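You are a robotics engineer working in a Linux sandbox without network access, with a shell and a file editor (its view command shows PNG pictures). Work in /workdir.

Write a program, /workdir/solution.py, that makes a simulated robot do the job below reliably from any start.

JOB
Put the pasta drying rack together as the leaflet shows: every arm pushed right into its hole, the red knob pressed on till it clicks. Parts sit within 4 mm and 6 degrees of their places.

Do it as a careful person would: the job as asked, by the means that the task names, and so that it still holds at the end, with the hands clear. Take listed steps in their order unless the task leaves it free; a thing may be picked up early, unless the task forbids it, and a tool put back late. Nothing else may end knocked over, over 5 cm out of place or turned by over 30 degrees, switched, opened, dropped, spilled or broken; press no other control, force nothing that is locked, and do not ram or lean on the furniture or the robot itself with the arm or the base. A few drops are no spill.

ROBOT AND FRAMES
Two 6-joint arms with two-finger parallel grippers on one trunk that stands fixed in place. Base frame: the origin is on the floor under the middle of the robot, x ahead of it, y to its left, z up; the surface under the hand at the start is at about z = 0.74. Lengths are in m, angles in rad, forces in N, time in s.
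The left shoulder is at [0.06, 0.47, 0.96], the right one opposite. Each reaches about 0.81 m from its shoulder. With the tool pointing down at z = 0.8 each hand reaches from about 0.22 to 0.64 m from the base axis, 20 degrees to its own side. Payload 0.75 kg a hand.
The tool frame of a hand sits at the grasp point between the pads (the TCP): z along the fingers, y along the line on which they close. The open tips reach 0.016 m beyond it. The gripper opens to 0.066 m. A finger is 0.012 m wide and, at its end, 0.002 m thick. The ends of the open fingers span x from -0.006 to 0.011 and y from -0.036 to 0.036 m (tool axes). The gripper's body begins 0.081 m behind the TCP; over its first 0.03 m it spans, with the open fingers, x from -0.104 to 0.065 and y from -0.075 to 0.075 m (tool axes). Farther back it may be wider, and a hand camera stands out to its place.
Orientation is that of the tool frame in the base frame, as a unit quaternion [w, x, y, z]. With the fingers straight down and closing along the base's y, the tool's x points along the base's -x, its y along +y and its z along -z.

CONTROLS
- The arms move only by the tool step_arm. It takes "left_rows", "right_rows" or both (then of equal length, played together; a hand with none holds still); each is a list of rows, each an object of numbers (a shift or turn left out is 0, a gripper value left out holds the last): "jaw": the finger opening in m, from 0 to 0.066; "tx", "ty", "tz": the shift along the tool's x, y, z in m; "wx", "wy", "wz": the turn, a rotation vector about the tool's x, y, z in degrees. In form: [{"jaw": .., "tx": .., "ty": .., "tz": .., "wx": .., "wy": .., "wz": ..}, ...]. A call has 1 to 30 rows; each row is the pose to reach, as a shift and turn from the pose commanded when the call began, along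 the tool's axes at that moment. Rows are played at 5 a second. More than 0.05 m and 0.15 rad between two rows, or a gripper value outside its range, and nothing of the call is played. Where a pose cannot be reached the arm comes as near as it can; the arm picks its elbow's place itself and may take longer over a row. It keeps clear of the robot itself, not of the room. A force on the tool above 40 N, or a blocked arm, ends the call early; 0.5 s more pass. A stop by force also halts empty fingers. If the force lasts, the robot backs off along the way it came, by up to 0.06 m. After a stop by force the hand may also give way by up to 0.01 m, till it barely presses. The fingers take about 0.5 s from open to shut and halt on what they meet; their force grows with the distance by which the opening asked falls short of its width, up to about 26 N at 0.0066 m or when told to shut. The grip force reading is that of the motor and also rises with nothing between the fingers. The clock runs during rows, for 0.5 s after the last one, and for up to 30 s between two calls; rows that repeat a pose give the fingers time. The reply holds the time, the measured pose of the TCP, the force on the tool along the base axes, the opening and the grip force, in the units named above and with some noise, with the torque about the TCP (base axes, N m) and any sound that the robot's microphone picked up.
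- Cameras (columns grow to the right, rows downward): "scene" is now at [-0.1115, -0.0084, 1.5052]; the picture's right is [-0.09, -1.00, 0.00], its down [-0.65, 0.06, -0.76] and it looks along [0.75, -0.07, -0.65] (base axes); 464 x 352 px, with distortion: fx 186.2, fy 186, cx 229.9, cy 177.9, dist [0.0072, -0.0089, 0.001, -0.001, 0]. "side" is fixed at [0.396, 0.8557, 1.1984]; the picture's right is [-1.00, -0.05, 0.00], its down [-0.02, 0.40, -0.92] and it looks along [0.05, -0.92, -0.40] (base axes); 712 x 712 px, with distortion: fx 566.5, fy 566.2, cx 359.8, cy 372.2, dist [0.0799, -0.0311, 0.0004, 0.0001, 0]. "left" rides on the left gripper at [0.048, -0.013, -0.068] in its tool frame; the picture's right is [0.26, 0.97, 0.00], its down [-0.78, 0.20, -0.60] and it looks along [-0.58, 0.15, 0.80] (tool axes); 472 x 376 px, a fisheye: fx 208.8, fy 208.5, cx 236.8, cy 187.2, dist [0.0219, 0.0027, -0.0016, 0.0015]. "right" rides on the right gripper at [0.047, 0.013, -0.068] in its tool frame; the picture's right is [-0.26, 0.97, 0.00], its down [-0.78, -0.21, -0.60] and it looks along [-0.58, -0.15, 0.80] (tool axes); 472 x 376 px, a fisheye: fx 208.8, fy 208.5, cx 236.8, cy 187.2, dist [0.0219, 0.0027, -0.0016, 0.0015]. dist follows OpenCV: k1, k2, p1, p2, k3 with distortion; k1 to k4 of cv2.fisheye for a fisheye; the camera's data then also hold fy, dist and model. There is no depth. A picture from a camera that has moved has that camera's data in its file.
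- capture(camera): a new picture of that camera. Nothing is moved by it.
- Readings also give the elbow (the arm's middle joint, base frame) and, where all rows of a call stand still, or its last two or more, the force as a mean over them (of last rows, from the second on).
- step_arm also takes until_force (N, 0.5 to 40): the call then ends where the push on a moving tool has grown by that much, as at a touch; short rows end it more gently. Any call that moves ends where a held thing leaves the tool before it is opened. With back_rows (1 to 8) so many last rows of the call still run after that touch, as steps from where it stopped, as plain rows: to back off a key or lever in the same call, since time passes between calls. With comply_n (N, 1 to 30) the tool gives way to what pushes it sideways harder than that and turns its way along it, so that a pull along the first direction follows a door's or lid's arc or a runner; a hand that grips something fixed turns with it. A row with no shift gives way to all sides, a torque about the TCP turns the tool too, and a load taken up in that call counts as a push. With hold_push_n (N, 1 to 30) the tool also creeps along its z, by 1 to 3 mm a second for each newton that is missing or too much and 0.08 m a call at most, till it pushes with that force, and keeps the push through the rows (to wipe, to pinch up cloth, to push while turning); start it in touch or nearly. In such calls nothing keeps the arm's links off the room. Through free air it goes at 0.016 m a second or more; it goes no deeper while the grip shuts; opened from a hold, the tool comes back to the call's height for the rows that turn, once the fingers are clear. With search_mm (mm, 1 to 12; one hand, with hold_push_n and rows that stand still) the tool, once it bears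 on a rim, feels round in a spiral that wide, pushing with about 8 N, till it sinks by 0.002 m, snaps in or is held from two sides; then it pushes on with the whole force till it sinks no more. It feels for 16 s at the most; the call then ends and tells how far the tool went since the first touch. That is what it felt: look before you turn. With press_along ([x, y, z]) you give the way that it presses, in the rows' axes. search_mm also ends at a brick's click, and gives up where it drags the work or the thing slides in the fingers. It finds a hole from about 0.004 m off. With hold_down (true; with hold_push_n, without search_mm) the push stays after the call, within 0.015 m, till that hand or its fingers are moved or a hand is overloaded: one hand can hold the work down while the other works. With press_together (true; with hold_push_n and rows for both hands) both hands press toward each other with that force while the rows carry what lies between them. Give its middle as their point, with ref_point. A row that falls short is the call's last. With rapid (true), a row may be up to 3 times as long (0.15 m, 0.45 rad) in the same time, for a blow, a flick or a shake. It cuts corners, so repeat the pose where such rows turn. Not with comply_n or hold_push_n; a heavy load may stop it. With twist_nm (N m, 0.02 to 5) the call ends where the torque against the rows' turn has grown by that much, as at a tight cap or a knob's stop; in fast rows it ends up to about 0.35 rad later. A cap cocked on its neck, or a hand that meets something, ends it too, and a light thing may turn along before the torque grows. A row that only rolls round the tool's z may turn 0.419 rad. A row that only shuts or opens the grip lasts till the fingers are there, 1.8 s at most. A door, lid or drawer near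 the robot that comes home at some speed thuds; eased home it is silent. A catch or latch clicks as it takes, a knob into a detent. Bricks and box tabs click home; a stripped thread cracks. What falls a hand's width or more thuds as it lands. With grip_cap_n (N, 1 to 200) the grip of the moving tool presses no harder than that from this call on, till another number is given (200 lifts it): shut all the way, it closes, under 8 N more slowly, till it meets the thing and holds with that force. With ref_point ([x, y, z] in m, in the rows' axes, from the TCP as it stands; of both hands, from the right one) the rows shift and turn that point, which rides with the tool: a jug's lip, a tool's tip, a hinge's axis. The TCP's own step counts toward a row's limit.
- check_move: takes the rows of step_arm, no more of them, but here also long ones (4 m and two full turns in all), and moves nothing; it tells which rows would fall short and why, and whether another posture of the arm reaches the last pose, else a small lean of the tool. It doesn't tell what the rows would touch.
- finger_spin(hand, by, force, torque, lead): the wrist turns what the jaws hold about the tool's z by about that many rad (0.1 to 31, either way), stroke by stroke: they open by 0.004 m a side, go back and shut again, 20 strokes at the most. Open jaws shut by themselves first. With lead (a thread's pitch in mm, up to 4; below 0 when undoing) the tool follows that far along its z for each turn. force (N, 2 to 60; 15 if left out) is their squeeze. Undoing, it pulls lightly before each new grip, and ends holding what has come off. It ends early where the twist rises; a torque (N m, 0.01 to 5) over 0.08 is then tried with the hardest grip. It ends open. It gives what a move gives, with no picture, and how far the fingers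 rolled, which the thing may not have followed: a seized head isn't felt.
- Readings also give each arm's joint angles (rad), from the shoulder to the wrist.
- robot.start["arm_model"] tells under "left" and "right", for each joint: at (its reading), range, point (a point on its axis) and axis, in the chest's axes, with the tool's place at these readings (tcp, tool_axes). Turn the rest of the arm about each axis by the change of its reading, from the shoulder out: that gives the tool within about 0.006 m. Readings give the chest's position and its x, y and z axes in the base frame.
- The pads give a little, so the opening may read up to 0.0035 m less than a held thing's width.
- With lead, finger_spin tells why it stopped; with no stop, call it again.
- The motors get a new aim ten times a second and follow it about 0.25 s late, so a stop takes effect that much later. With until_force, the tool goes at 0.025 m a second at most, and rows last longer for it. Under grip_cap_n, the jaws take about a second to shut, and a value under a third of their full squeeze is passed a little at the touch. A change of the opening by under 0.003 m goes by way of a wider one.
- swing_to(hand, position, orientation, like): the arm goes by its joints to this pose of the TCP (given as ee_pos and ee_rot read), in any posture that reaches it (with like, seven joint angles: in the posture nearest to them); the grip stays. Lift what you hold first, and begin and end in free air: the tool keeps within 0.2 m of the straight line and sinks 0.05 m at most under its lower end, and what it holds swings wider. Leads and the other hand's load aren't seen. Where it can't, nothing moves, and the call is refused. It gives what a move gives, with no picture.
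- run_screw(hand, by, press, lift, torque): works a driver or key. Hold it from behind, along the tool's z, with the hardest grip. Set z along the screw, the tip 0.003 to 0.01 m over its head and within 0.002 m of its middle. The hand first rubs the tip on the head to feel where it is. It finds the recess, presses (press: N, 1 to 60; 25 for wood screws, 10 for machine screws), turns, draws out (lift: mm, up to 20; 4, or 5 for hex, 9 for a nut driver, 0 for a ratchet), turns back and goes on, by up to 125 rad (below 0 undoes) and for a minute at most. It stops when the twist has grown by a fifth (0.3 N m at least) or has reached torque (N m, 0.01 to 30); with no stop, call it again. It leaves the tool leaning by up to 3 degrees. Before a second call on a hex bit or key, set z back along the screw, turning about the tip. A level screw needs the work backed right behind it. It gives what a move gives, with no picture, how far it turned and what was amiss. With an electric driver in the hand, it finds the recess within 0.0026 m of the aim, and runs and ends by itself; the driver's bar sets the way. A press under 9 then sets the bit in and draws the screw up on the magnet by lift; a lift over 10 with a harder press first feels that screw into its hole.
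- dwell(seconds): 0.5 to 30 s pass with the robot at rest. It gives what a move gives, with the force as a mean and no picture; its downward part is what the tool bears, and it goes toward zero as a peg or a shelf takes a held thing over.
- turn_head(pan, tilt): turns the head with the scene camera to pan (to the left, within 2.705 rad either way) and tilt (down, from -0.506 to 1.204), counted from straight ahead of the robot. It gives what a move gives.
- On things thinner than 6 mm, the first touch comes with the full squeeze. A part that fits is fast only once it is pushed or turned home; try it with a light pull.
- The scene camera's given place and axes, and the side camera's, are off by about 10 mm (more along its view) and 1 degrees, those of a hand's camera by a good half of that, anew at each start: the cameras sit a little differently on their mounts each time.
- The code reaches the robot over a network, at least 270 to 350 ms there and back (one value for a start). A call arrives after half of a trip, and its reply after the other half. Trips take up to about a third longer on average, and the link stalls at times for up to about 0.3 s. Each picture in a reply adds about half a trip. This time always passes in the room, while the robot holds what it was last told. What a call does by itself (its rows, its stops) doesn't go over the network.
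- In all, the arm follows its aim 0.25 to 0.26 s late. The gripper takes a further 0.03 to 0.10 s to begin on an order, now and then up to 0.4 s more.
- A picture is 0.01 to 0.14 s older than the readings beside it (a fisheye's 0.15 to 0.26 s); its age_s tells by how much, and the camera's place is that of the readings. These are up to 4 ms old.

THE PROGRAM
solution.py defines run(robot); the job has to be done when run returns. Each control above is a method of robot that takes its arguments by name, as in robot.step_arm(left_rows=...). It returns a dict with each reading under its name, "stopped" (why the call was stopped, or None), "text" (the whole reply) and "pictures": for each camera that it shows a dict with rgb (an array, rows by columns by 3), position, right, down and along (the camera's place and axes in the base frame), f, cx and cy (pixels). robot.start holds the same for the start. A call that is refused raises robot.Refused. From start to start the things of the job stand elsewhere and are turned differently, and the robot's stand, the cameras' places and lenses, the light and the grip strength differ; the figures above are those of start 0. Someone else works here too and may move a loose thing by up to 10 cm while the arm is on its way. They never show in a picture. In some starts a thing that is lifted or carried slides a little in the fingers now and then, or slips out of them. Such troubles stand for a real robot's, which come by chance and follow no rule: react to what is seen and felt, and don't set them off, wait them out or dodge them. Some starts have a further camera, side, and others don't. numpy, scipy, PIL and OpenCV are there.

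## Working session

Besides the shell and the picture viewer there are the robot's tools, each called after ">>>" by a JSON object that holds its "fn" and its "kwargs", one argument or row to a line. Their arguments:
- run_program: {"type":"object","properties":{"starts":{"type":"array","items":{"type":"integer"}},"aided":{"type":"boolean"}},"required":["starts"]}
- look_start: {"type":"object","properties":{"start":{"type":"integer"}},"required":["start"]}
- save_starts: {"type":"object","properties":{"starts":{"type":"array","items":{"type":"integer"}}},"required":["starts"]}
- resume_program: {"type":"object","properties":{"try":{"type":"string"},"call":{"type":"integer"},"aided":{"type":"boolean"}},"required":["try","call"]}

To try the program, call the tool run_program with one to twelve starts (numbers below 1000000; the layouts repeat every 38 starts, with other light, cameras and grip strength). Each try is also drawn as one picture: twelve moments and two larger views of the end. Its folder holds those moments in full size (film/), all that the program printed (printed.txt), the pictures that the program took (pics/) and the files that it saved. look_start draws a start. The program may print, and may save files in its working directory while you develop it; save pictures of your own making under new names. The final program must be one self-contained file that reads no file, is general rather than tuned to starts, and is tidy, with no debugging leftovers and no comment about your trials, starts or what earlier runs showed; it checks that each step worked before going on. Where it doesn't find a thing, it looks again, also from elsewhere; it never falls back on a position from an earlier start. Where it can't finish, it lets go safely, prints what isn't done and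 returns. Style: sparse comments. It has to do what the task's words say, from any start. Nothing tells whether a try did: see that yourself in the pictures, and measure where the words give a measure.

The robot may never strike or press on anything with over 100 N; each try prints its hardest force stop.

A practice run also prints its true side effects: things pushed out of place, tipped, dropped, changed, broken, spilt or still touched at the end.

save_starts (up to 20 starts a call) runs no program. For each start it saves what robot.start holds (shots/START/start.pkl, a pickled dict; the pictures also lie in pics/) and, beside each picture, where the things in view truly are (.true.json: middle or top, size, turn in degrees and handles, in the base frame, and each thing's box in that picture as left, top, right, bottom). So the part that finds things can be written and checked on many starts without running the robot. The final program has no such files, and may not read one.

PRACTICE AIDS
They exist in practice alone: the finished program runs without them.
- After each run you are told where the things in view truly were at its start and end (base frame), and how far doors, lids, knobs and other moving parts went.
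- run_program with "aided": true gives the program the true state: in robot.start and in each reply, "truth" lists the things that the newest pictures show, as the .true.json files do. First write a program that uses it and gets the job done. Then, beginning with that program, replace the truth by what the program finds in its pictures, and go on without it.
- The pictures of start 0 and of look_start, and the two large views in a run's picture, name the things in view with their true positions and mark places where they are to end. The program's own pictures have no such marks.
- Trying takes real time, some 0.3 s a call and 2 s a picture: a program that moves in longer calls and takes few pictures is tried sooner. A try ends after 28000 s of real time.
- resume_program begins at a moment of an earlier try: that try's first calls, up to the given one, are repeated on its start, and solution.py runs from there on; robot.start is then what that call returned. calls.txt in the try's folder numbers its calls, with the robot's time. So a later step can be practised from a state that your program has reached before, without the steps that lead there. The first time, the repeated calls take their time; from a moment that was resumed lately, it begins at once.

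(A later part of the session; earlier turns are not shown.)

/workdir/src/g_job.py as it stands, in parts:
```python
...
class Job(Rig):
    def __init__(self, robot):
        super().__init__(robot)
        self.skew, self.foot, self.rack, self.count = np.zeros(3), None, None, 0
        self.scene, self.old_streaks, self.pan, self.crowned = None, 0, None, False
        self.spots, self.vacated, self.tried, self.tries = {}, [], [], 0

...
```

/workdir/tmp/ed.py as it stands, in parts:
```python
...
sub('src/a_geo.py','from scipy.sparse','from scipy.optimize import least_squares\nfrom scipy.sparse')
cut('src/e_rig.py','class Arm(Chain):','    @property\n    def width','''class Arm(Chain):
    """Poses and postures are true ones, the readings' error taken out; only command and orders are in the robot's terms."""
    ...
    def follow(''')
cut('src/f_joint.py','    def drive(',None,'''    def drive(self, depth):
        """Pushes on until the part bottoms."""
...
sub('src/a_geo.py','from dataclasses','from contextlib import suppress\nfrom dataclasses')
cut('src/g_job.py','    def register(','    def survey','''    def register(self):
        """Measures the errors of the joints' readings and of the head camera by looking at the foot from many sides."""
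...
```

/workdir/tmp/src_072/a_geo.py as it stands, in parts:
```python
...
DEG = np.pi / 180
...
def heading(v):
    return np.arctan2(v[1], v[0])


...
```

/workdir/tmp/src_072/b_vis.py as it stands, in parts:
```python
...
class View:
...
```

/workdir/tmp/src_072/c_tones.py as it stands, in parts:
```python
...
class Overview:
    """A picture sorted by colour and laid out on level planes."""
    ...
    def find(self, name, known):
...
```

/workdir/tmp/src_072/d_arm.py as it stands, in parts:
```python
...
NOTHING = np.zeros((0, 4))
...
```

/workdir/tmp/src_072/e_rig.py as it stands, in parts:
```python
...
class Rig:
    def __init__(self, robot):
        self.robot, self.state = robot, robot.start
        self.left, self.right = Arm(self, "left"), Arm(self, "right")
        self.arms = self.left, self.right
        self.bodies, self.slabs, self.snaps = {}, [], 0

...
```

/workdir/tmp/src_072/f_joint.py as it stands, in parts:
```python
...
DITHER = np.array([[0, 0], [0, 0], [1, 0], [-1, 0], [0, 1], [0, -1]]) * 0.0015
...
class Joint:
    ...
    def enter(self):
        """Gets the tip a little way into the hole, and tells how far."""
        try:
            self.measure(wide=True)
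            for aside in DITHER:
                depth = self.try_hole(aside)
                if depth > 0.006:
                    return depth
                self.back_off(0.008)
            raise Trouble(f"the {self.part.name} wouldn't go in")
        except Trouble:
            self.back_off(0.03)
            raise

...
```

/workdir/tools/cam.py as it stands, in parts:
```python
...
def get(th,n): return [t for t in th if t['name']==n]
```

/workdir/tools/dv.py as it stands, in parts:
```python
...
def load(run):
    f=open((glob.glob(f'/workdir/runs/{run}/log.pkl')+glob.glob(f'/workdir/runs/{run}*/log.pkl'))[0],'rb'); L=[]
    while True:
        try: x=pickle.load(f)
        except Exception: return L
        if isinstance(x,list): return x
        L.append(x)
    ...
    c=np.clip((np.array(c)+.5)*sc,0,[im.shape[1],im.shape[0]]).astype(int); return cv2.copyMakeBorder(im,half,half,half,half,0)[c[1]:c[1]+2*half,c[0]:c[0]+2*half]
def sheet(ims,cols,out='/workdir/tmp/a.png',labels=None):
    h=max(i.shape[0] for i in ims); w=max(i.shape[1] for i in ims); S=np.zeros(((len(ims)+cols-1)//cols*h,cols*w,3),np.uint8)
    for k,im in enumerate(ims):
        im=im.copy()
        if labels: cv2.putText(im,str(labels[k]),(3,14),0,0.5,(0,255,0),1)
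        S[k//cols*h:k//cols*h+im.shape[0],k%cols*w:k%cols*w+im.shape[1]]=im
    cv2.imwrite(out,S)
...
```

>>> {"fn": "run_program", "kwargs": {
  "starts": [1063,1064,1065,1067,1071,1037,1038,1039],
  "aided": true
}}

```text
start 1063: the program ran to its end; ended at 149 s after 81 calls; force stops 0; side effects: none; picture: runs/074_start1063/film.png
truly, at the start (base frame, m): rack foot middle [0.556, -0.019, 0.753], turned 146.0 degrees; rack post middle [0.771, 0.147, 0.862], turned -28.0 degrees; drying arm middle [0.448, 0.297, 0.77], turned -78.0 degrees; drying arm middle [0.465, -0.255, 0.77], turned -94.0 degrees; drying arm middle [0.495, 0.307, 0.77], turned -78.0 degrees; drying arm middle [0.513, -0.258, 0.77], turned -94.0 degrees; drying arm middle [0.542, 0.316, 0.77], turned -78.0 degrees; drying arm middle [0.561, -0.262, 0.77], turned -94.0 degrees; drying arm middle [0.589, 0.326, 0.77], turned -78.0 degrees; drying arm middle [0.609, -0.265, 0.77], turned -94.0 degrees; top knob middle [0.717, -0.209, 0.773], turned 139.0 degrees; drying board middle [0.572, 0.323, 0.756], turned -78.0 degrees; drying board middle [0.588, -0.264, 0.754], turned -94.0 degrees
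truly, at the end (base frame, m): rack foot middle [0.475, 0.01, 0.753], turned 141.0 degrees; rack post middle [0.771, 0.147, 0.862], turned -28.0 degrees; drying arm middle [0.448, 0.297, 0.77], turned -78.0 degrees; drying arm middle [0.465, -0.255, 0.77], turned -94.0 degrees; drying arm middle [0.495, 0.307, 0.77], turned -78.0 degrees; drying arm middle [0.513, -0.258, 0.77], turned -94.0 degrees; drying arm middle [0.542, 0.316, 0.77], turned -78.0 degrees; drying arm middle [0.561, -0.262, 0.77], turned -94.0 degrees; drying arm middle [0.589, 0.326, 0.77], turned -78.0 degrees; drying arm middle [0.609, -0.265, 0.77], turned -94.0 degrees; top knob middle [0.717, -0.209, 0.773], turned 139.0 degrees

start 1064: the program ran to its end; ended at 146 s after 80 calls; force stops 0; side effects: none; picture: runs/074_start1064/film.png
truly, at the start (base frame, m): rack foot middle [0.412, 0.001, 0.753], turned 110.0 degrees; rack post middle [0.695, 0.236, 0.862], turned -60.0 degrees; drying arm middle [0.393, 0.295, 0.77], turned -99.0 degrees; drying arm middle [0.424, -0.346, 0.77], turned -64.0 degrees; drying arm middle [0.44, 0.288, 0.77], turned -99.0 degrees; drying arm middle [0.467, -0.324, 0.77], turned -64.0 degrees; drying arm middle [0.488, 0.281, 0.77], turned -99.0 degrees; drying arm middle [0.51, -0.303, 0.77], turned -64.0 degrees; drying arm middle [0.535, 0.273, 0.77], turned -99.0 degrees; drying arm middle [0.554, -0.282, 0.77], turned -64.0 degrees; top knob middle [0.616, -0.248, 0.773], turned 112.0 degrees; drying board middle [0.518, 0.276, 0.756], turned -99.0 degrees
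truly, at the end (base frame, m): rack foot middle [0.465, 0.014, 0.753], turned 118.0 degrees; rack post middle [0.695, 0.236, 0.862], turned -60.0 degrees; drying arm middle [0.393, 0.295, 0.77], turned -99.0 degrees; drying arm middle [0.424, -0.346, 0.77], turned -64.0 degrees; drying arm middle [0.44, 0.288, 0.77], turned -99.0 degrees; drying arm middle [0.467, -0.324, 0.77], turned -64.0 degrees; drying arm middle [0.488, 0.281, 0.77], turned -99.0 degrees; drying arm middle [0.51, -0.303, 0.77], turned -64.0 degrees; drying arm middle [0.535, 0.273, 0.77], turned -99.0 degrees; drying arm middle [0.554, -0.282, 0.77], turned -64.0 degrees; top knob middle [0.616, -0.248, 0.773], turned 112.0 degrees

start 1065: the program ran to its end; ended at 151 s after 84 calls; force stops 0; side effects: none; picture: runs/074_start1065/film.png
truly, at the start (base frame, m): rack foot middle [0.599, -0.068, 0.753], turned 26.0 degrees; rack post middle [0.58, 0.299, 0.874], turned -107.0 degrees; drying arm middle [0.333, 0.178, 0.77], turned -71.0 degrees; drying arm middle [0.351, -0.37, 0.77], turned -90.0 degrees; drying arm middle [0.379, 0.193, 0.77], turned -71.0 degrees; drying arm middle [0.399, -0.37, 0.77], turned -90.0 degrees; drying arm middle [0.424, 0.209, 0.77], turned -71.0 degrees; drying arm middle [0.447, -0.37, 0.77], turned -90.0 degrees; drying arm middle [0.469, 0.225, 0.77], turned -71.0 degrees; drying arm middle [0.495, -0.37, 0.77], turned -90.0 degrees; top knob middle [0.65, -0.32, 0.761], turned 125.0 degrees; drying board middle [0.453, 0.219, 0.756], turned -71.0 degrees
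truly, at the end (base frame, m): rack foot middle [0.466, -0.019, 0.753], turned 30.0 degrees; rack post middle [0.58, 0.299, 0.874], turned -107.0 degrees; drying arm middle [0.333, 0.178, 0.77], turned -71.0 degrees; drying arm middle [0.351, -0.37, 0.77], turned -90.0 degrees; drying arm middle [0.379, 0.193, 0.77], turned -71.0 degrees; drying arm middle [0.399, -0.37, 0.77], turned -90.0 degrees; drying arm middle [0.424, 0.209, 0.77], turned -71.0 degrees; drying arm middle [0.447, -0.37, 0.77], turned -90.0 degrees; drying arm middle [0.469, 0.225, 0.77], turned -71.0 degrees; drying arm middle [0.495, -0.37, 0.77], turned -90.0 degrees; top knob middle [0.65, -0.32, 0.761], turned 125.0 degrees; drying board middle [0.475, -0.37, 0.754], turned -90.0 degrees

start 1067: the program ran to its end; ended at 155 s after 85 calls; force stops 0; side effects: none; picture: runs/074_start1067/film.png
truly, at the start (base frame, m): rack foot middle [0.547, 0.104, 0.753], turned 2.0 degrees; rack post middle [0.427, 0.226, 0.862], turned -167.0 degrees; drying arm middle [0.47, 0.308, 0.77], turned -87.0 degrees; drying arm middle [0.479, -0.259, 0.77], turned -93.0 degrees; drying arm middle [0.517, 0.311, 0.77], turned -87.0 degrees; drying arm middle [0.527, -0.262, 0.77], turned -93.0 degrees; drying arm middle [0.565, 0.314, 0.77], turned -87.0 degrees; drying arm middle [0.575, -0.264, 0.77], turned -93.0 degrees; drying arm middle [0.613, 0.316, 0.77], turned -87.0 degrees; drying arm middle [0.623, -0.266, 0.77], turned -93.0 degrees; top knob middle [0.73, -0.298, 0.773], turned 30.0 degrees; drying board middle [0.595, 0.315, 0.756], turned -87.0 degrees; drying board middle [0.603, -0.265, 0.754], turned -93.0 degrees
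truly, at the end (base frame, m): rack foot middle [0.477, -0.002, 0.753], turned -2.0 degrees; rack post middle [0.427, 0.226, 0.862], turned -167.0 degrees; drying arm middle [0.47, 0.308, 0.77], turned -87.0 degrees; drying arm middle [0.479, -0.259, 0.77], turned -93.0 degrees; drying arm middle [0.517, 0.311, 0.77], turned -87.0 degrees; drying arm middle [0.527, -0.262, 0.77], turned -93.0 degrees; drying arm middle [0.565, 0.314, 0.77], turned -87.0 degrees; drying arm middle [0.575, -0.264, 0.77], turned -93.0 degrees; drying arm middle [0.613, 0.316, 0.77], turned -87.0 degrees; drying arm middle [0.623, -0.266, 0.77], turned -93.0 degrees; top knob middle [0.73, -0.298, 0.773], turned 30.0 degrees

start 1071: the program ran to its end; ended at 149 s after 80 calls; force stops 0; side effects: none; picture: runs/074_start1071/film.png
truly, at the start (base frame, m): rack foot middle [0.442, 0.156, 0.753], turned 104.0 degrees; rack post middle [0.658, 0.297, 0.862], turned 164.0 degrees; drying arm middle [0.341, 0.379, 0.77], turned -90.0 degrees; drying arm middle [0.34, -0.202, 0.77], turned -85.0 degrees; drying arm middle [0.389, 0.379, 0.77], turned -90.0 degrees; drying arm middle [0.387, -0.199, 0.77], turned -85.0 degrees; drying arm middle [0.437, 0.379, 0.77], turned -90.0 degrees; drying arm middle [0.435, -0.195, 0.77], turned -85.0 degrees; drying arm middle [0.485, 0.38, 0.77], turned -90.0 degrees; drying arm middle [0.483, -0.191, 0.77], turned -85.0 degrees; top knob middle [0.611, -0.184, 0.773], turned 107.0 degrees; drying board middle [0.463, -0.192, 0.754], turned -85.0 degrees; drying board middle [0.467, 0.38, 0.756], turned -90.0 degrees
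truly, at the end (base frame, m): rack foot middle [0.471, 0.048, 0.753], turned 103.0 degrees; rack post middle [0.658, 0.297, 0.862], turned 164.0 degrees; drying arm middle [0.341, 0.379, 0.77], turned -90.0 degrees; drying arm middle [0.34, -0.202, 0.77], turned -85.0 degrees; drying arm middle [0.389, 0.379, 0.77], turned -90.0 degrees; drying arm middle [0.387, -0.199, 0.77], turned -85.0 degrees; drying arm middle [0.437, 0.379, 0.77], turned -90.0 degrees; drying arm middle [0.435, -0.195, 0.77], turned -85.0 degrees; drying arm middle [0.485, 0.38, 0.77], turned -90.0 degrees; drying arm middle [0.483, -0.191, 0.77], turned -85.0 degrees; top knob middle [0.611, -0.184, 0.773], turned 107.0 degrees; drying board middle [0.467, 0.38, 0.756], turned -90.0 degrees

start 1037: the program ran to its end; ended at 205 s after 108 calls; force stops 0; side effects: none; picture: runs/074_start1037/film.png
truly, at the start (base frame, m): rack foot middle [0.468, 0.079, 0.753], turned -148.0 degrees; rack post middle [0.631, 0.348, 0.874], turned -92.0 degrees; drying arm middle [0.355, 0.325, 0.77], turned -94.0 degrees; drying arm middle [0.335, -0.287, 0.77], turned -68.0 degrees; drying arm middle [0.402, 0.321, 0.77], turned -94.0 degrees; drying arm middle [0.38, -0.269, 0.77], turned -68.0 degrees; drying arm middle [0.45, 0.318, 0.77], turned -94.0 degrees; drying arm middle [0.424, -0.251, 0.77], turned -68.0 degrees; drying arm middle [0.498, 0.314, 0.77], turned -94.0 degrees; drying arm middle [0.468, -0.232, 0.77], turned -68.0 degrees; top knob middle [0.571, -0.167, 0.773], turned 67.0 degrees; drying board middle [0.48, 0.315, 0.756], turned -94.0 degrees; drying board middle [0.45, -0.24, 0.754], turned -68.0 degrees
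truly, at the end (base frame, m): rack foot middle [0.467, 0.008, 0.753], turned -147.0 degrees; rack post middle [0.631, 0.348, 0.874], turned -92.0 degrees; drying arm middle [0.355, 0.325, 0.77], turned -95.0 degrees; drying arm middle [0.336, -0.287, 0.77], turned -68.0 degrees; drying arm middle [0.402, 0.322, 0.77], turned -95.0 degrees; drying arm middle [0.38, -0.27, 0.77], turned -68.0 degrees; drying arm middle [0.45, 0.318, 0.77], turned -95.0 degrees; drying arm middle [0.425, -0.252, 0.77], turned -68.0 degrees; drying arm middle [0.498, 0.314, 0.77], turned -95.0 degrees; drying arm middle [0.469, -0.234, 0.77], turned -68.0 degrees; top knob middle [0.572, -0.169, 0.773], turned 67.0 degrees; drying board middle [0.48, 0.316, 0.756], turned -95.0 degrees; drying board middle [0.45, -0.241, 0.754], turned -68.0 degrees

start 1038: the program ran to its end; ended at 154 s after 83 calls; force stops 0; side effects: none; picture: runs/074_start1038/film.png
truly, at the start (base frame, m): rack foot middle [0.521, -0.049, 0.753], turned -148.0 degrees; rack post middle [0.321, 0.152, 0.862], turned -175.0 degrees; drying arm middle [0.299, 0.28, 0.77], turned -90.0 degrees; drying arm middle [0.301, -0.32, 0.77], turned -90.0 degrees; drying arm middle [0.347, 0.28, 0.77], turned -90.0 degrees; drying arm middle [0.349, -0.32, 0.77], turned -90.0 degrees; drying arm middle [0.395, 0.28, 0.77], turned -90.0 degrees; drying arm middle [0.397, -0.32, 0.77], turned -90.0 degrees; drying arm middle [0.443, 0.28, 0.77], turned -90.0 degrees; drying arm middle [0.445, -0.32, 0.77], turned -90.0 degrees; top knob middle [0.51, -0.308, 0.773], turned -61.0 degrees; drying board middle [0.425, 0.28, 0.756], turned -90.0 degrees; drying board middle [0.425, -0.32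, 0.754], turned -90.0 degrees
truly, at the end (base frame, m): rack foot middle [0.471, -0.008, 0.753], turned -145.0 degrees; rack post middle [0.321, 0.152, 0.862], turned -175.0 degrees; drying arm middle [0.299, 0.28, 0.77], turned -90.0 degrees; drying arm middle [0.301, -0.32, 0.77], turned -90.0 degrees; drying arm middle [0.347, 0.28, 0.77], turned -90.0 degrees; drying arm middle [0.349, -0.32, 0.77], turned -90.0 degrees; drying arm middle [0.395, 0.28, 0.77], turned -90.0 degrees; drying arm middle [0.397, -0.32, 0.77], turned -90.0 degrees; drying arm middle [0.443, 0.28, 0.77], turned -90.0 degrees; drying arm middle [0.445, -0.32, 0.77], turned -90.0 degrees; top knob middle [0.51, -0.308, 0.773], turned -61.0 degrees; drying board middle [0.425, -0.32, 0.754], turned -90.0 degrees; drying board middle [0.425, 0.28, 0.756], turned -90.0 degrees

start 1039: the program ran to its end; ended at 159 s after 86 calls; force stops 0; side effects: none; picture: runs/074_start1039/film.png
truly, at the start (base frame, m): rack foot middle [0.393, -0.024, 0.753], turned -31.0 degrees; rack post middle [0.665, 0.286, 0.862], turned 45.0 degrees; drying arm middle [0.325, 0.347, 0.77], turned -99.0 degrees; drying arm middle [0.334, -0.249, 0.77], turned -93.0 degrees; drying arm middle [0.372, 0.339, 0.77], turned -99.0 degrees; drying arm middle [0.381, -0.252, 0.77], turned -93.0 degrees; drying arm middle [0.42, 0.331, 0.77], turned -99.0 degrees; drying arm middle [0.429, -0.254, 0.77], turned -93.0 degrees; drying arm middle [0.467, 0.323, 0.77], turned -99.0 degrees; drying arm middle [0.477, -0.257, 0.77], turned -93.0 degrees; top knob middle [0.579, -0.309, 0.773], turned 151.0 degrees; drying board middle [0.457, -0.256, 0.754], turned -93.0 degrees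; drying board middle [0.449, 0.326, 0.756], turned -99.0 degrees
truly, at the end (base frame, m): rack foot middle [0.47, 0.011, 0.753], turned -37.0 degrees; rack post middle [0.665, 0.286, 0.862], turned 45.0 degrees; drying arm middle [0.325, 0.347, 0.77], turned -99.0 degrees; drying arm middle [0.334, -0.249, 0.77], turned -93.0 degrees; drying arm middle [0.372, 0.339, 0.77], turned -99.0 degrees; drying arm middle [0.381, -0.252, 0.77], turned -93.0 degrees; drying arm middle [0.42, 0.331, 0.77], turned -99.0 degrees; drying arm middle [0.429, -0.254, 0.77], turned -93.0 degrees; drying arm middle [0.467, 0.323, 0.77], turned -99.0 degrees; drying arm middle [0.477, -0.257, 0.77], turned -93.0 degrees; top knob middle [0.579, -0.309, 0.773], turned 151.0 degrees; drying board middle [0.449, 0.326, 0.756], turned -99.0 degrees; drying board middle [0.457, -0.256, 0.754], turned -93.0 degrees
```

```bash
cd /workdir && grep -E "FAR|NOTE|TROUBLE|MOVED|no shove" runs/074_*/dev.txt | cut -c10-230
```

```text
start1037/dev.txt:  49 MOVED rack foot [0.468 0.079 0.753] [0.461 0.021 0.753] 0
start1037/dev.txt:  65 MOVED rack foot [0.461 0.021 0.753] [0.589 0.014 0.753] 0
start1037/dev.txt:  79 MOVED rack foot [0.589 0.014 0.753] [ 0.605 -0.004  0.753] 0
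start1037/dev.txt:  79 FAR [ 0.6059 -0.0002  0.766 ] [([0.605, -0.004, 0.753], -148.0, 0)]
start1037/dev.txt:  94 MOVED rack foot [ 0.605 -0.004  0.753] [0.468 0.11  0.753] 0
start1037/dev.txt: 108 MOVED rack foot [0.468 0.11  0.753] [0.467 0.008 0.753] 0
start1037/dev.txt: 108 FAR after [([0.467, 0.008, 0.753], -147.0, 0)]
start1038/dev.txt:  52 MOVED rack foot [ 0.521 -0.049  0.753] [ 0.47  -0.012  0.753] 0
start1038/dev.txt:  66 MOVED rack foot [ 0.47  -0.012  0.753] [0.603 0.005 0.753] 0
start1038/dev.txt:  66 no shove
start1038/dev.txt:  67 FAR [ 0.6192 -0.0024  0.766 ] [([0.603, 0.005, 0.753], -148.0, 0)]
start1038/dev.txt:  83 MOVED rack foot [0.603 0.005 0.753] [ 0.471 -0.008  0.753] 0
start1038/dev.txt:  83 FAR after [([0.471, -0.008, 0.753], -145.0, 0)]
start1039/dev.txt:  55 MOVED rack foot [ 0.393 -0.024  0.753] [ 0.461 -0.009  0.753] 0
start1039/dev.txt:  70 MOVED rack foot [ 0.461 -0.009  0.753] [0.599 0.012 0.753] 0
start1039/dev.txt:  70 no shove
start1039/dev.txt:  71 FAR [ 0.6139 -0.0043  0.766 ] [([0.599, 0.012, 0.753], -32.0, 0)]
start1039/dev.txt:  86 MOVED rack foot [0.599 0.012 0.753] [0.47  0.011 0.753] 0
start1039/dev.txt:  86 FAR after [([0.47, 0.011, 0.753], -37.0, 0)]
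start1063/dev.txt:  52 MOVED rack foot [ 0.556 -0.019  0.753] [0.486 0.001 0.753] 0
start1063/dev.txt:  66 MOVED rack foot [0.486 0.001 0.753] [0.601 0.005 0.753] 0
start1063/dev.txt:  66 FAR [0.6069 0.0082 0.766 ] [([0.601, 0.005, 0.753], 142.0, 0)]
start1063/dev.txt:  81 MOVED rack foot [0.601 0.005 0.753] [0.475 0.01  0.753] 0
start1063/dev.txt:  81 FAR after [([0.475, 0.01, 0.753], 141.0, 0)]
start1064/dev.txt:  52 MOVED rack foot [0.412 0.001 0.753] [ 0.441 -0.002  0.753] 0
start1064/dev.txt:  66 MOVED rack foot [ 0.441 -0.002  0.753] [0.591 0.003 0.753] 0
start1064/dev.txt:  66 FAR [0.6052 0.007  0.766 ] [([0.591, 0.003, 0.753], 114.0, 0)]
start1064/dev.txt:  80 MOVED rack foot [0.591 0.003 0.753] [0.465 0.014 0.753] 0
start1064/dev.txt:  80 FAR after [([0.465, 0.014, 0.753], 118.0, 0)]
start1065/dev.txt:  52 MOVED rack foot [ 0.599 -0.068  0.753] [ 0.474 -0.019  0.753] 0
start1065/dev.txt:  67 MOVED rack foot [ 0.474 -0.019  0.753] [ 0.586 -0.007  0.753] 0
start1065/dev.txt:  67 no shove
start1065/dev.txt:  68 FAR [0.6053 0.0059 0.766 ] [([0.586, -0.007, 0.753], 31.0, 0)]
start1065/dev.txt:  84 MOVED rack foot [ 0.586 -0.007  0.753] [ 0.466 -0.019  0.753] 0
start1065/dev.txt:  84 FAR after [([0.466, -0.019, 0.753], 30.0, 0)]
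start1067/dev.txt:  56 MOVED rack foot [0.547 0.104 0.753] [0.473 0.002 0.753] 0
start1067/dev.txt:  70 MOVED rack foot [0.473 0.002 0.753] [0.599 0.014 0.753] 0
start1067/dev.txt:  70 no shove
start1067/dev.txt:  71 FAR [ 0.608  -0.0009  0.766 ] [([0.599, 0.014, 0.753], 1.0, 0)]
start1067/dev.txt:  85 MOVED rack foot [0.599 0.014 0.753] [ 0.477 -0.002  0.753] 0
start1067/dev.txt:  85 FAR after [([0.477, -0.002, 0.753], -2.0, 0)]
start1071/dev.txt:  49 MOVED rack foot [0.442 0.156 0.753] [0.467 0.049 0.753] 0
start1071/dev.txt:  58 TROUBLE Trouble("the right arm can't reach") [('shove', 2132), ('slide', 890)]
start1071/dev.txt:  73 TROUBLE Trouble("the right arm can't reach") [('shove', 2132), ('slide', 890)]
start1071/dev.txt:  79 FAR [ 0.6193 -0.0056  0.766 ] [([0.471, 0.048, 0.753], 103.0, 0)]
start1071/dev.txt:  80 FAR after [([0.471, 0.048, 0.753], 103.0, 0)]
```

```bash
cd /workdir && sed -n '/^  65 /,$p' runs/074_start1037/dev.txt | cut -c1-220; python3 - <<'EOF'
exec(open('/workdir/tools/dv.py').read())
L=load('074_start1037')
for i,(n,k,o) in enumerate(L):
    if 40<i<109 and o.get('truth') and o.get('pictures'):
        print(i,n,k,[(t['name'][-5:],t['centre'],t['yaw']) for t in o['truth'] if t['name'] in('rack foot','drying board','top knob')])
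EOF
```

```text
  65 MOVED rack foot [0.461 0.021 0.753] [0.589 0.014 0.753] 0
  65 SURVEY t=119 real=125 foot [0.592 0.016] [([0.589, 0.014, 0.753], -147.0, 0)] {'post': 2, 'arm': 8, 'knob': 1, 'stray arm': 0} {}
  68    see foot 0.74 1 [11.8  3.9  2.9  0.2 -0.1  4. ]
  68     foot [0.6004 0.0249] 34 [([0.589, 0.014, 0.753], -147.0, 0)]
  79 MOVED rack foot [0.589 0.014 0.753] [ 0.605 -0.004  0.753] 0
  79 SURVEY t=145 real=147 foot [ 0.608 -0.004] [([0.605, -0.004, 0.753], -148.0, 0)] {'post': 2, 'arm': 8, 'knob': 1, 'stray arm': 0} {}
  79 FAR [ 0.6059 -0.0002  0.766 ] [([0.605, -0.004, 0.753], -148.0, 0)]
  79 STEP place_foot ()
  80 SURVEY t=145 real=150 foot [ 0.608 -0.004] [([0.605, -0.004, 0.753], -148.0, 0)] {'post': 2, 'arm': 8, 'knob': 1, 'stray arm': 0} {}
  80   place [0.47 0.11] [ 0.608 -0.004]
  83    see foot 0.68 0 [16.1  4.7  3.  -0.1  0.5 -0.4]
  83     foot [0.6193 0.0091] 33 [([0.605, -0.004, 0.753], -148.0, 0)]
  94 MOVED rack foot [ 0.605 -0.004  0.753] [0.468 0.11  0.753] 0
  94 SURVEY t=176 real=173 foot [0.468 0.116] [([0.468, 0.11, 0.753], -151.0, 0)] {'post': 2, 'arm': 8, 'knob': 1, 'stray arm': 0} {}
  94   place [0.46 0.01] [0.468 0.116]
  97    see foot 0.73 0 [ 9.2 -2.2  1.   0.1  0.5 -0.2]
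  97     foot [0.4781 0.1191] 30 [([0.468, 0.11, 0.753], -151.0, 0)]
 108 MOVED rack foot [0.468 0.11  0.753] [0.467 0.008 0.753] 0
 108 SURVEY t=204 real=194 foot [0.472 0.016] [([0.467, 0.008, 0.753], -147.0, 0)] {'post': 2, 'arm': 8, 'knob': 1, 'stray arm': 0} {}
 108   place [0.45 0.03] [0.472 0.016]
 108 FAR after [([0.467, 0.008, 0.753], -147.0, 0)]
 108 STEP stand_clear ()
 108 END real=194 {'step_arm': 61, 'swing_to': 53, 'capture': 26, 'turn_head': 1}
49 capture {'camera': 'scene'} [(' foot', [0.461, 0.021, 0.753], -146.0), (' knob', [0.571, -0.167, 0.773], 67.0), ('board', [0.48, 0.315, 0.756], -94.0)]
52 capture {'camera': 'right'} [(' foot', [0.461, 0.021, 0.753], -146.0), (' knob', [0.571, -0.167, 0.773], 67.0), ('board', [0.45, -0.24, 0.754], -68.0), ('board', [0.48, 0.315, 0.756], -94.0)]
65 capture {'camera': 'scene'} [(' foot', [0.589, 0.014, 0.753], -147.0), (' knob', [0.572, -0.169, 0.773], 67.0), ('board', [0.48, 0.315, 0.756], -94.0), ('board', [0.45, -0.241, 0.754], -68.0)]
68 capture {'camera': 'left'} [(' foot', [0.589, 0.014, 0.753], -147.0), (' knob', [0.572, -0.169, 0.773], 67.0), ('board', [0.45, -0.241, 0.754], -68.0), ('board', [0.48, 0.315, 0.756], -94.0)]
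79 capture {'camera': 'scene'} [(' foot', [0.605, -0.004, 0.753], -148.0), (' knob', [0.572, -0.169, 0.773], 67.0), ('board', [0.48, 0.315, 0.756], -94.0), ('board', [0.45, -0.241, 0.754], -68.0)]
80 capture {'camera': 'scene'} [(' foot', [0.605, -0.004, 0.753], -148.0), (' knob', [0.572, -0.169, 0.773], 67.0), ('board', [0.48, 0.315, 0.756], -94.0), ('board', [0.45, -0.241, 0.754], -68.0)]
83 capture {'camera': 'left'} [(' foot', [0.605, -0.004, 0.753], -148.0), (' knob', [0.572, -0.169, 0.773], 67.0), ('board', [0.45, -0.241, 0.754], -68.0), ('board', [0.48, 0.315, 0.756], -94.0)]
94 capture {'camera': 'scene'} [(' foot', [0.468, 0.11, 0.753], -151.0), (' knob', [0.572, -0.169, 0.773], 67.0), ('board', [0.48, 0.316, 0.756], -95.0), ('board', [0.45, -0.241, 0.754], -68.0)]
97 capture {'camera': 'left'} [(' foot', [0.468, 0.11, 0.753], -151.0), (' knob', [0.572, -0.169, 0.773], 67.0), ('board', [0.48, 0.316, 0.756], -95.0), ('board', [0.45, -0.241, 0.754], -68.0)]
108 capture {'camera': 'scene'} [(' foot', [0.467, 0.008, 0.753], -147.0), (' knob', [0.572, -0.169, 0.773], 67.0), ('board', [0.48, 0.316, 0.756], -95.0), ('board', [0.45, -0.241, 0.754], -68.0)]
```

```bash
cd /workdir && cat src/c_tones.py; cat > tmp/r10.py <<'EOF'
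exec(open('/workdir/tools/dv.py').read())
L=load('074_start1037')
for i in (49,65,80,94,108):
    v=View(L[i][2]['pictures']['scene']); o=Overview(v)
    print(i,[(T[:2,3].round(3),round(heading(T[:,0])/DEG)) for T in o.boards],'post',[T[:3,3].round(3) for T in o.find('post',NOTHING)],'knob',[T[:3,3].round(3) for T in o.find('knob',NOTHING)])
cv2.imwrite('/workdir/tmp/a.png',cv2.resize(L[80][2]['pictures']['scene']['rgb'][...,::-1],None,fx=2.5,fy=2.5,interpolation=cv2.INTER_CUBIC))
EOF
python3 tmp/r10.py
```

```text
# ---------------------------------------------------------------- finding things from afar
# A stencil's rows are points of a thing with a weight: above 0 on it, below 0 just beside it.

CELL = 0.004
FIELD = np.stack(np.meshgrid(np.arange(0.12, 0.92, CELL), np.arange(-0.72, 0.72, CELL), 0, indexing="ij"), -1)[:, :, 0]

# Log brightness, red over green and green over blue, all against the table: mean, then spread.
TONES = {"table": [[0, 0, 0], [0.18, 0.025, 0.035]], "wood": [[-0.15, 0.045, 0.075], [0.22, 0.03, 0.045]],
         "foot": [[-0.4, 0.26, 0.14], [0.25, 0.06, 0.08]], "board": [[-0.9, -0.01, -0.07], [0.25, 0.06, 0.1]],
         "knob": [[-0.8, 0.75, 0], [0.45, 0.22, 0.25]]}


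def lattice(xs, ys, zs):
    return np.array(list(itertools.product(xs, ys, zs)), float)


def stencil(on, beside):
    return np.vstack([np.c_[P, np.full(len(P), sign / len(P))] for P, sign in ((on, 1), (beside, -1))])


def bar_stencil(r, z0, z1):
    along, off = np.linspace(z0 + r / 2, z1 - r / 2, 14), 1.25 * r + 0.007
    ends = lattice([0], [-r / 2, 0, r / 2], [z0 - off, z1 + off])
    return stencil(lattice([0], [-r / 3, r / 3], along), np.vstack([lattice([0], [-off, off], along), ends]))


FOOT_STENCIL = stencil(np.vstack([outline(h, h, 0.02)[::2, :3] for h in (0.072, 0.045)]),
                       outline(0.095, 0.095, 0.035)[:, :3]) - [0, 0, FOOT_HEIGHT / 2, 0]
RUNGS = [frame([x, 0, 0.018], aim(np.pi / 2, 0)) for x in np.arange(-0.14, 0.036, 0.002)]
POST_STENCIL = bar_stencil(POST_R, TENON_LENGTH, POST_LENGTH)
STRAY_STENCIL = stencil(lattice([0], [0], np.linspace(-0.07, 0.07, 15)),
                        np.vstack([lattice([0], [-0.004, 0, 0.004], [-0.11, -0.1, -0.09, 0.09, 0.1, 0.11]),
                                   lattice([0], [-0.015, 0.015], np.linspace(-0.07, 0.07, 8))]))
RUNG_STENCIL = stencil(*[lattice([0], [-off, off], [-0.03, -0.015, 0, 0.015, 0.03]) for off in (0.02, 0.002)])
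RAIL_STENCIL = stencil(*[lattice(np.arange(0.05, 0.13, 0.015) * s, [-0.047, 0.047], [0.01]) for s in (1, -1)])
BOARD_STENCIL = np.vstack([stencil(*[np.vstack([outline(0.155 + d, 0.095 + d, 0.02)[::2, :3] for d in rings])
                                     for rings in ((-0.018, -0.007), (0.012, 0.025))]),
                           RAIL_STENCIL * [1, 1, 1, 0.25]])
KNOB_STENCIL = stencil(arc(0.012, 0, 0, np.pi, 8)[:, :3], arc(0.034, 0, 0, np.pi, 12)[:, :3])


class Overview:
    """A picture sorted by colour and laid out on level planes."""

    def __init__(self, view):
        self.view, self.planes, self.old_streaks = view, {}, 0
        r, g, b = np.log(cv2.GaussianBlur(view.rgb, (0, 0), 0.6) + 8).transpose(2, 0, 1)
        light = (r + g + b) / 3
        tone = np.dstack([light, r - g + 0.18 * light, g - b + 0.15 * light])
        uv = view.project(FIELD[45:170:3, 55:-55:3] + Z * TABLE)
        self.tone = tone - np.median(view.sample(uv, tone)[view.sample(uv, view.free) > 0.99], 0)
        odds = {name: np.exp(-0.5 * (((self.tone - mean) / size) ** 2).sum(2)) for name, (mean, size) in TONES.items()}
        self.maps = {name: np.float32(p / (sum(odds.values()) + 0.005)) * view.free for name, p in odds.items()}

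    def plane(self, name, z):
        if (name, z) not in self.planes:
            self.planes[name, z] = np.pad(self.view.sample(self.view.project(FIELD + Z * z), self.maps[name]), 80)
        return self.planes[name, z]

    def rate(self, name, marks, T):
        return self.view.sample(self.view.project(apply(T, marks[:, :3])), self.maps[name]) @ marks[:, 3]

    def rungs(self, board):
        """The dowels that lie square in the board's rests."""
        scores = np.array([[self.rate("board", RUNG_STENCIL, board @ T @ turn(X * a)) for a in (0, -0.25, 0.25)]
                           for T in RUNGS])
        return [board @ T for k, T in enumerate(RUNGS)
                if scores[k, 0] > 0.25 and scores[max(k - 15, 0):k + 16].argmax() == 3 * min(k, 15)]

    @cached_property
    def streaks(self):
        """How strongly thin lines show: light ones, and dark ones on the open table, as under a dowel."""
        light = self.tone[..., 0]
        disc = cv2.getStructuringElement(cv2.MORPH_ELLIPSE, (11, 11) if self.view.fisheye else (5, 5))
        lighter, darker = (cv2.morphologyEx(light, kind, disc) for kind in (cv2.MORPH_TOPHAT, cv2.MORPH_BLACKHAT))
        return lighter + darker * (1 - cv2.dilate(self.maps["foot"] + self.maps["board"], disc))

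    def strays(self, known):
        """Dowels that lie anywhere else: streaks that are new and don't belong to the known balls."""
        fresh = self.streaks - 0.8 * np.minimum(self.old_streaks, self.streaks)
        familiar = cv2.blur(sum(self.maps[name] for name in TONES), (5, 5)) > 0.4
        familiar = cv2.erode(np.uint8(familiar), np.ones((13, 13)))
        pale = cv2.dilate(self.maps["table"] + self.maps["wood"], np.ones((3, 3)))
        free = self.view.without(shell(known).reshape(len(known), -1, 3)).free
        self.maps["streak"], self.planes = fresh ** 2 / (fresh ** 2 + 0.05 ** 2) * pale * familiar * free, {}
        return self.scan("streak", STRAY_STENCIL, stances(TABLE + 0.014, 176, 4, aim(0, 0)), 0.33, 0.06)

    def open_table(self):
        """For each cell of the field, how far the bare table reaches round it."""
        bare = self.view.sample(self.view.project(FIELD + Z * TABLE), self.maps["table"] + self.maps["wood"])
        return cv2.distanceTransform(np.uint8(cv2.blur(bare, (5, 5)) > 0.5), cv2.DIST_L2, 3) * CELL

    def scan(self, name, marks, stances, least, apart=0.1):
        """The likeliest poses of a thing that rests in one of the stances."""
        scores = np.zeros((len(stances),) + FIELD.shape[:2], np.float32)
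        for score, T in zip(scores, stances):
            for (x, y, z), weight in zip(apply(T, marks[:, :3]), marks[:, 3]):
                i, j = 80 + round(x / CELL), 80 + round(y / CELL)
                score += float(weight) * self.plane(name, round(z, 3))[i:i + len(score), j:j + score.shape[1]]
        best, found = scores.max(0), []
        while best.max() > least and len(found) < 4:
            i, j = np.unravel_index(best.argmax(), best.shape)
            found.append(frame(FIELD[i, j]) @ stances[scores[:, i, j].argmax()])
            best[norm(FIELD - FIELD[i, j], axis=2) < apart] = 0
        return found

    @cached_property
    def boards(self):
        return self.scan("board", BOARD_STENCIL, stances(BOARD_TOP, 357, 3), 0.5, 0.17)[:2]

    def find(self, name, known):
        if name == "stray arm":
            return self.strays(known)
        if name == "foot":
            return self.scan("foot", FOOT_STENCIL, stances(FOOT_TOP, 87, 3), 0.4)
        if name == "post":
            lying = [T @ frame(-Z * POST_LENGTH / 2) for T in stances(TABLE + POST_R + 0.004, 175, 5, aim(0, 0))]
            return (self.scan("wood", POST_STENCIL, stances(TABLE + 0.003), 0.45, 0.25)
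                    + self.scan("wood", POST_STENCIL, lying, 0.36, 0.25))
        if name == "knob":
            return self.scan("knob", KNOB_STENCIL, stances(TABLE + 0.031), 0.35)
        return [T for board in self.boards for T in self.rungs(board)]


def stances(z, span=0, step=1, R=np.eye(3)):
    return [frame(Z * z, rot(Z * a * DEG) @ R) for a in np.arange(0, span + step / 2, step)]


49 [(array([0.464, 0.308]), -6), (array([ 0.432, -0.24 ]), 24)] post [array([0.632, 0.34 , 0.743]), array([0.593, 0.32 , 0.764])] knob [array([ 0.564, -0.176,  0.771])]
65 [(array([0.468, 0.308]), -6), (array([ 0.432, -0.244]), 24)] post [array([0.632, 0.34 , 0.743]), array([0.593, 0.32 , 0.764])] knob [array([ 0.564, -0.18 ,  0.771])]
80 [(array([0.464, 0.308]), -6), (array([ 0.432, -0.244]), 24)] post [array([0.62 , 0.332, 0.743]), array([0.593, 0.32 , 0.764])] knob [array([ 0.564, -0.18 ,  0.771])]
94 [(array([0.464, 0.308]), -6), (array([ 0.432, -0.244]), 24)] post [array([0.616, 0.332, 0.743]), array([0.593, 0.32 , 0.764])] knob [array([ 0.564, -0.18 ,  0.771])]
108 [(array([0.464, 0.308]), -6), (array([ 0.432, -0.244]), 24)] post [array([0.616, 0.332, 0.743]), array([0.593, 0.32 , 0.764])] knob [array([ 0.564, -0.18 ,  0.771])]
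```

View /workdir/tmp/a.png

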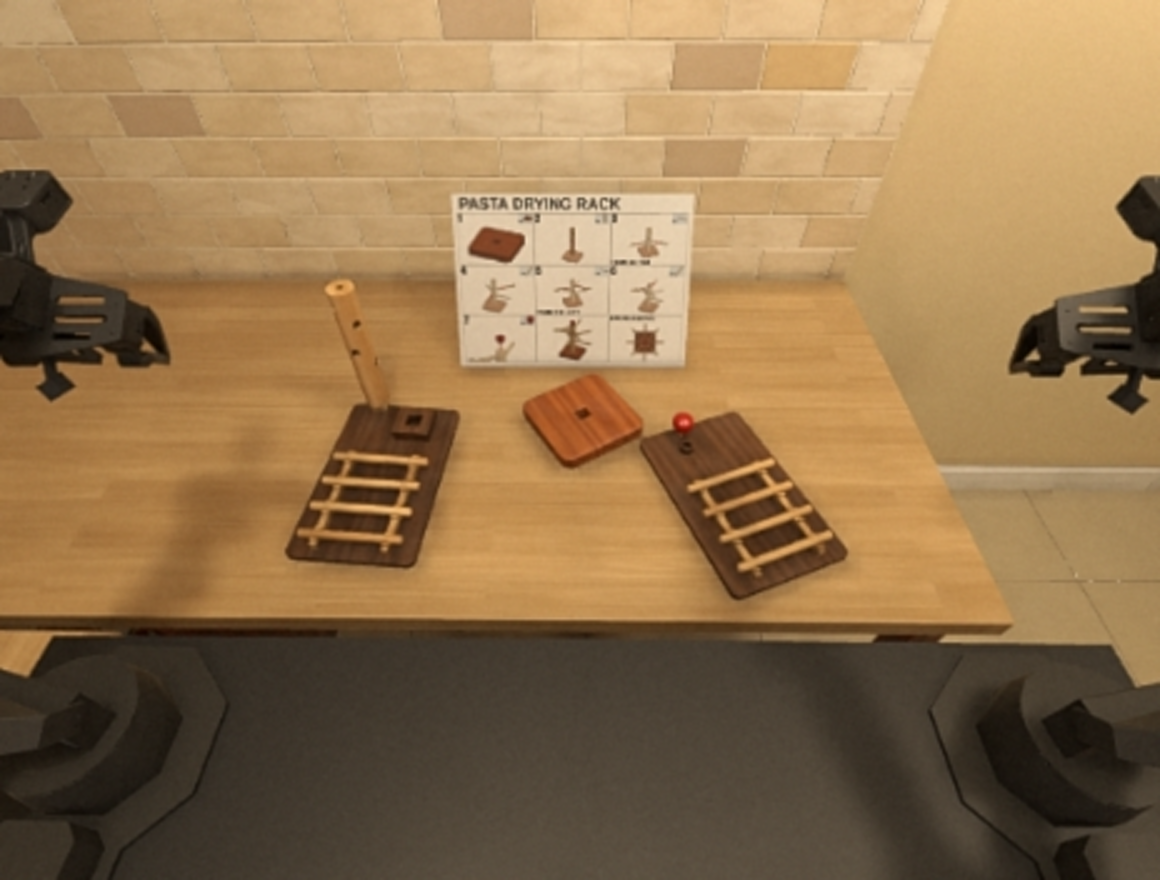

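```bash
cd /workdir && python3 - <<'EOF'
f='src/f_joint.py'; s=open(f).read()
s=s.replace("            for aside in DITHER:\n","            for aside in DITHER * (1 + self.arm.rig.tries % 2):\n"); open(f,'w').write(s)
f='src/e_rig.py'; s=open(f).read()
s=s.replace("self.bodies, self.slabs, self.snaps = {}, [], 0","self.bodies, self.slabs, self.snaps, self.tries = {}, [], 0, 0"); open(f,'w').write(s)
f='src/g_job.py'; s=open(f).read()
s=s.replace("self.spots, self.vacated, self.tried, self.tries = {}, [], [], 0","self.spots, self.vacated, self.tried = {}, [], []"); open(f,'w').write(s)
EOF
./build.sh && python3 tools/lint.py; cp -r src tmp/src_075
```

```text
unused def run
```

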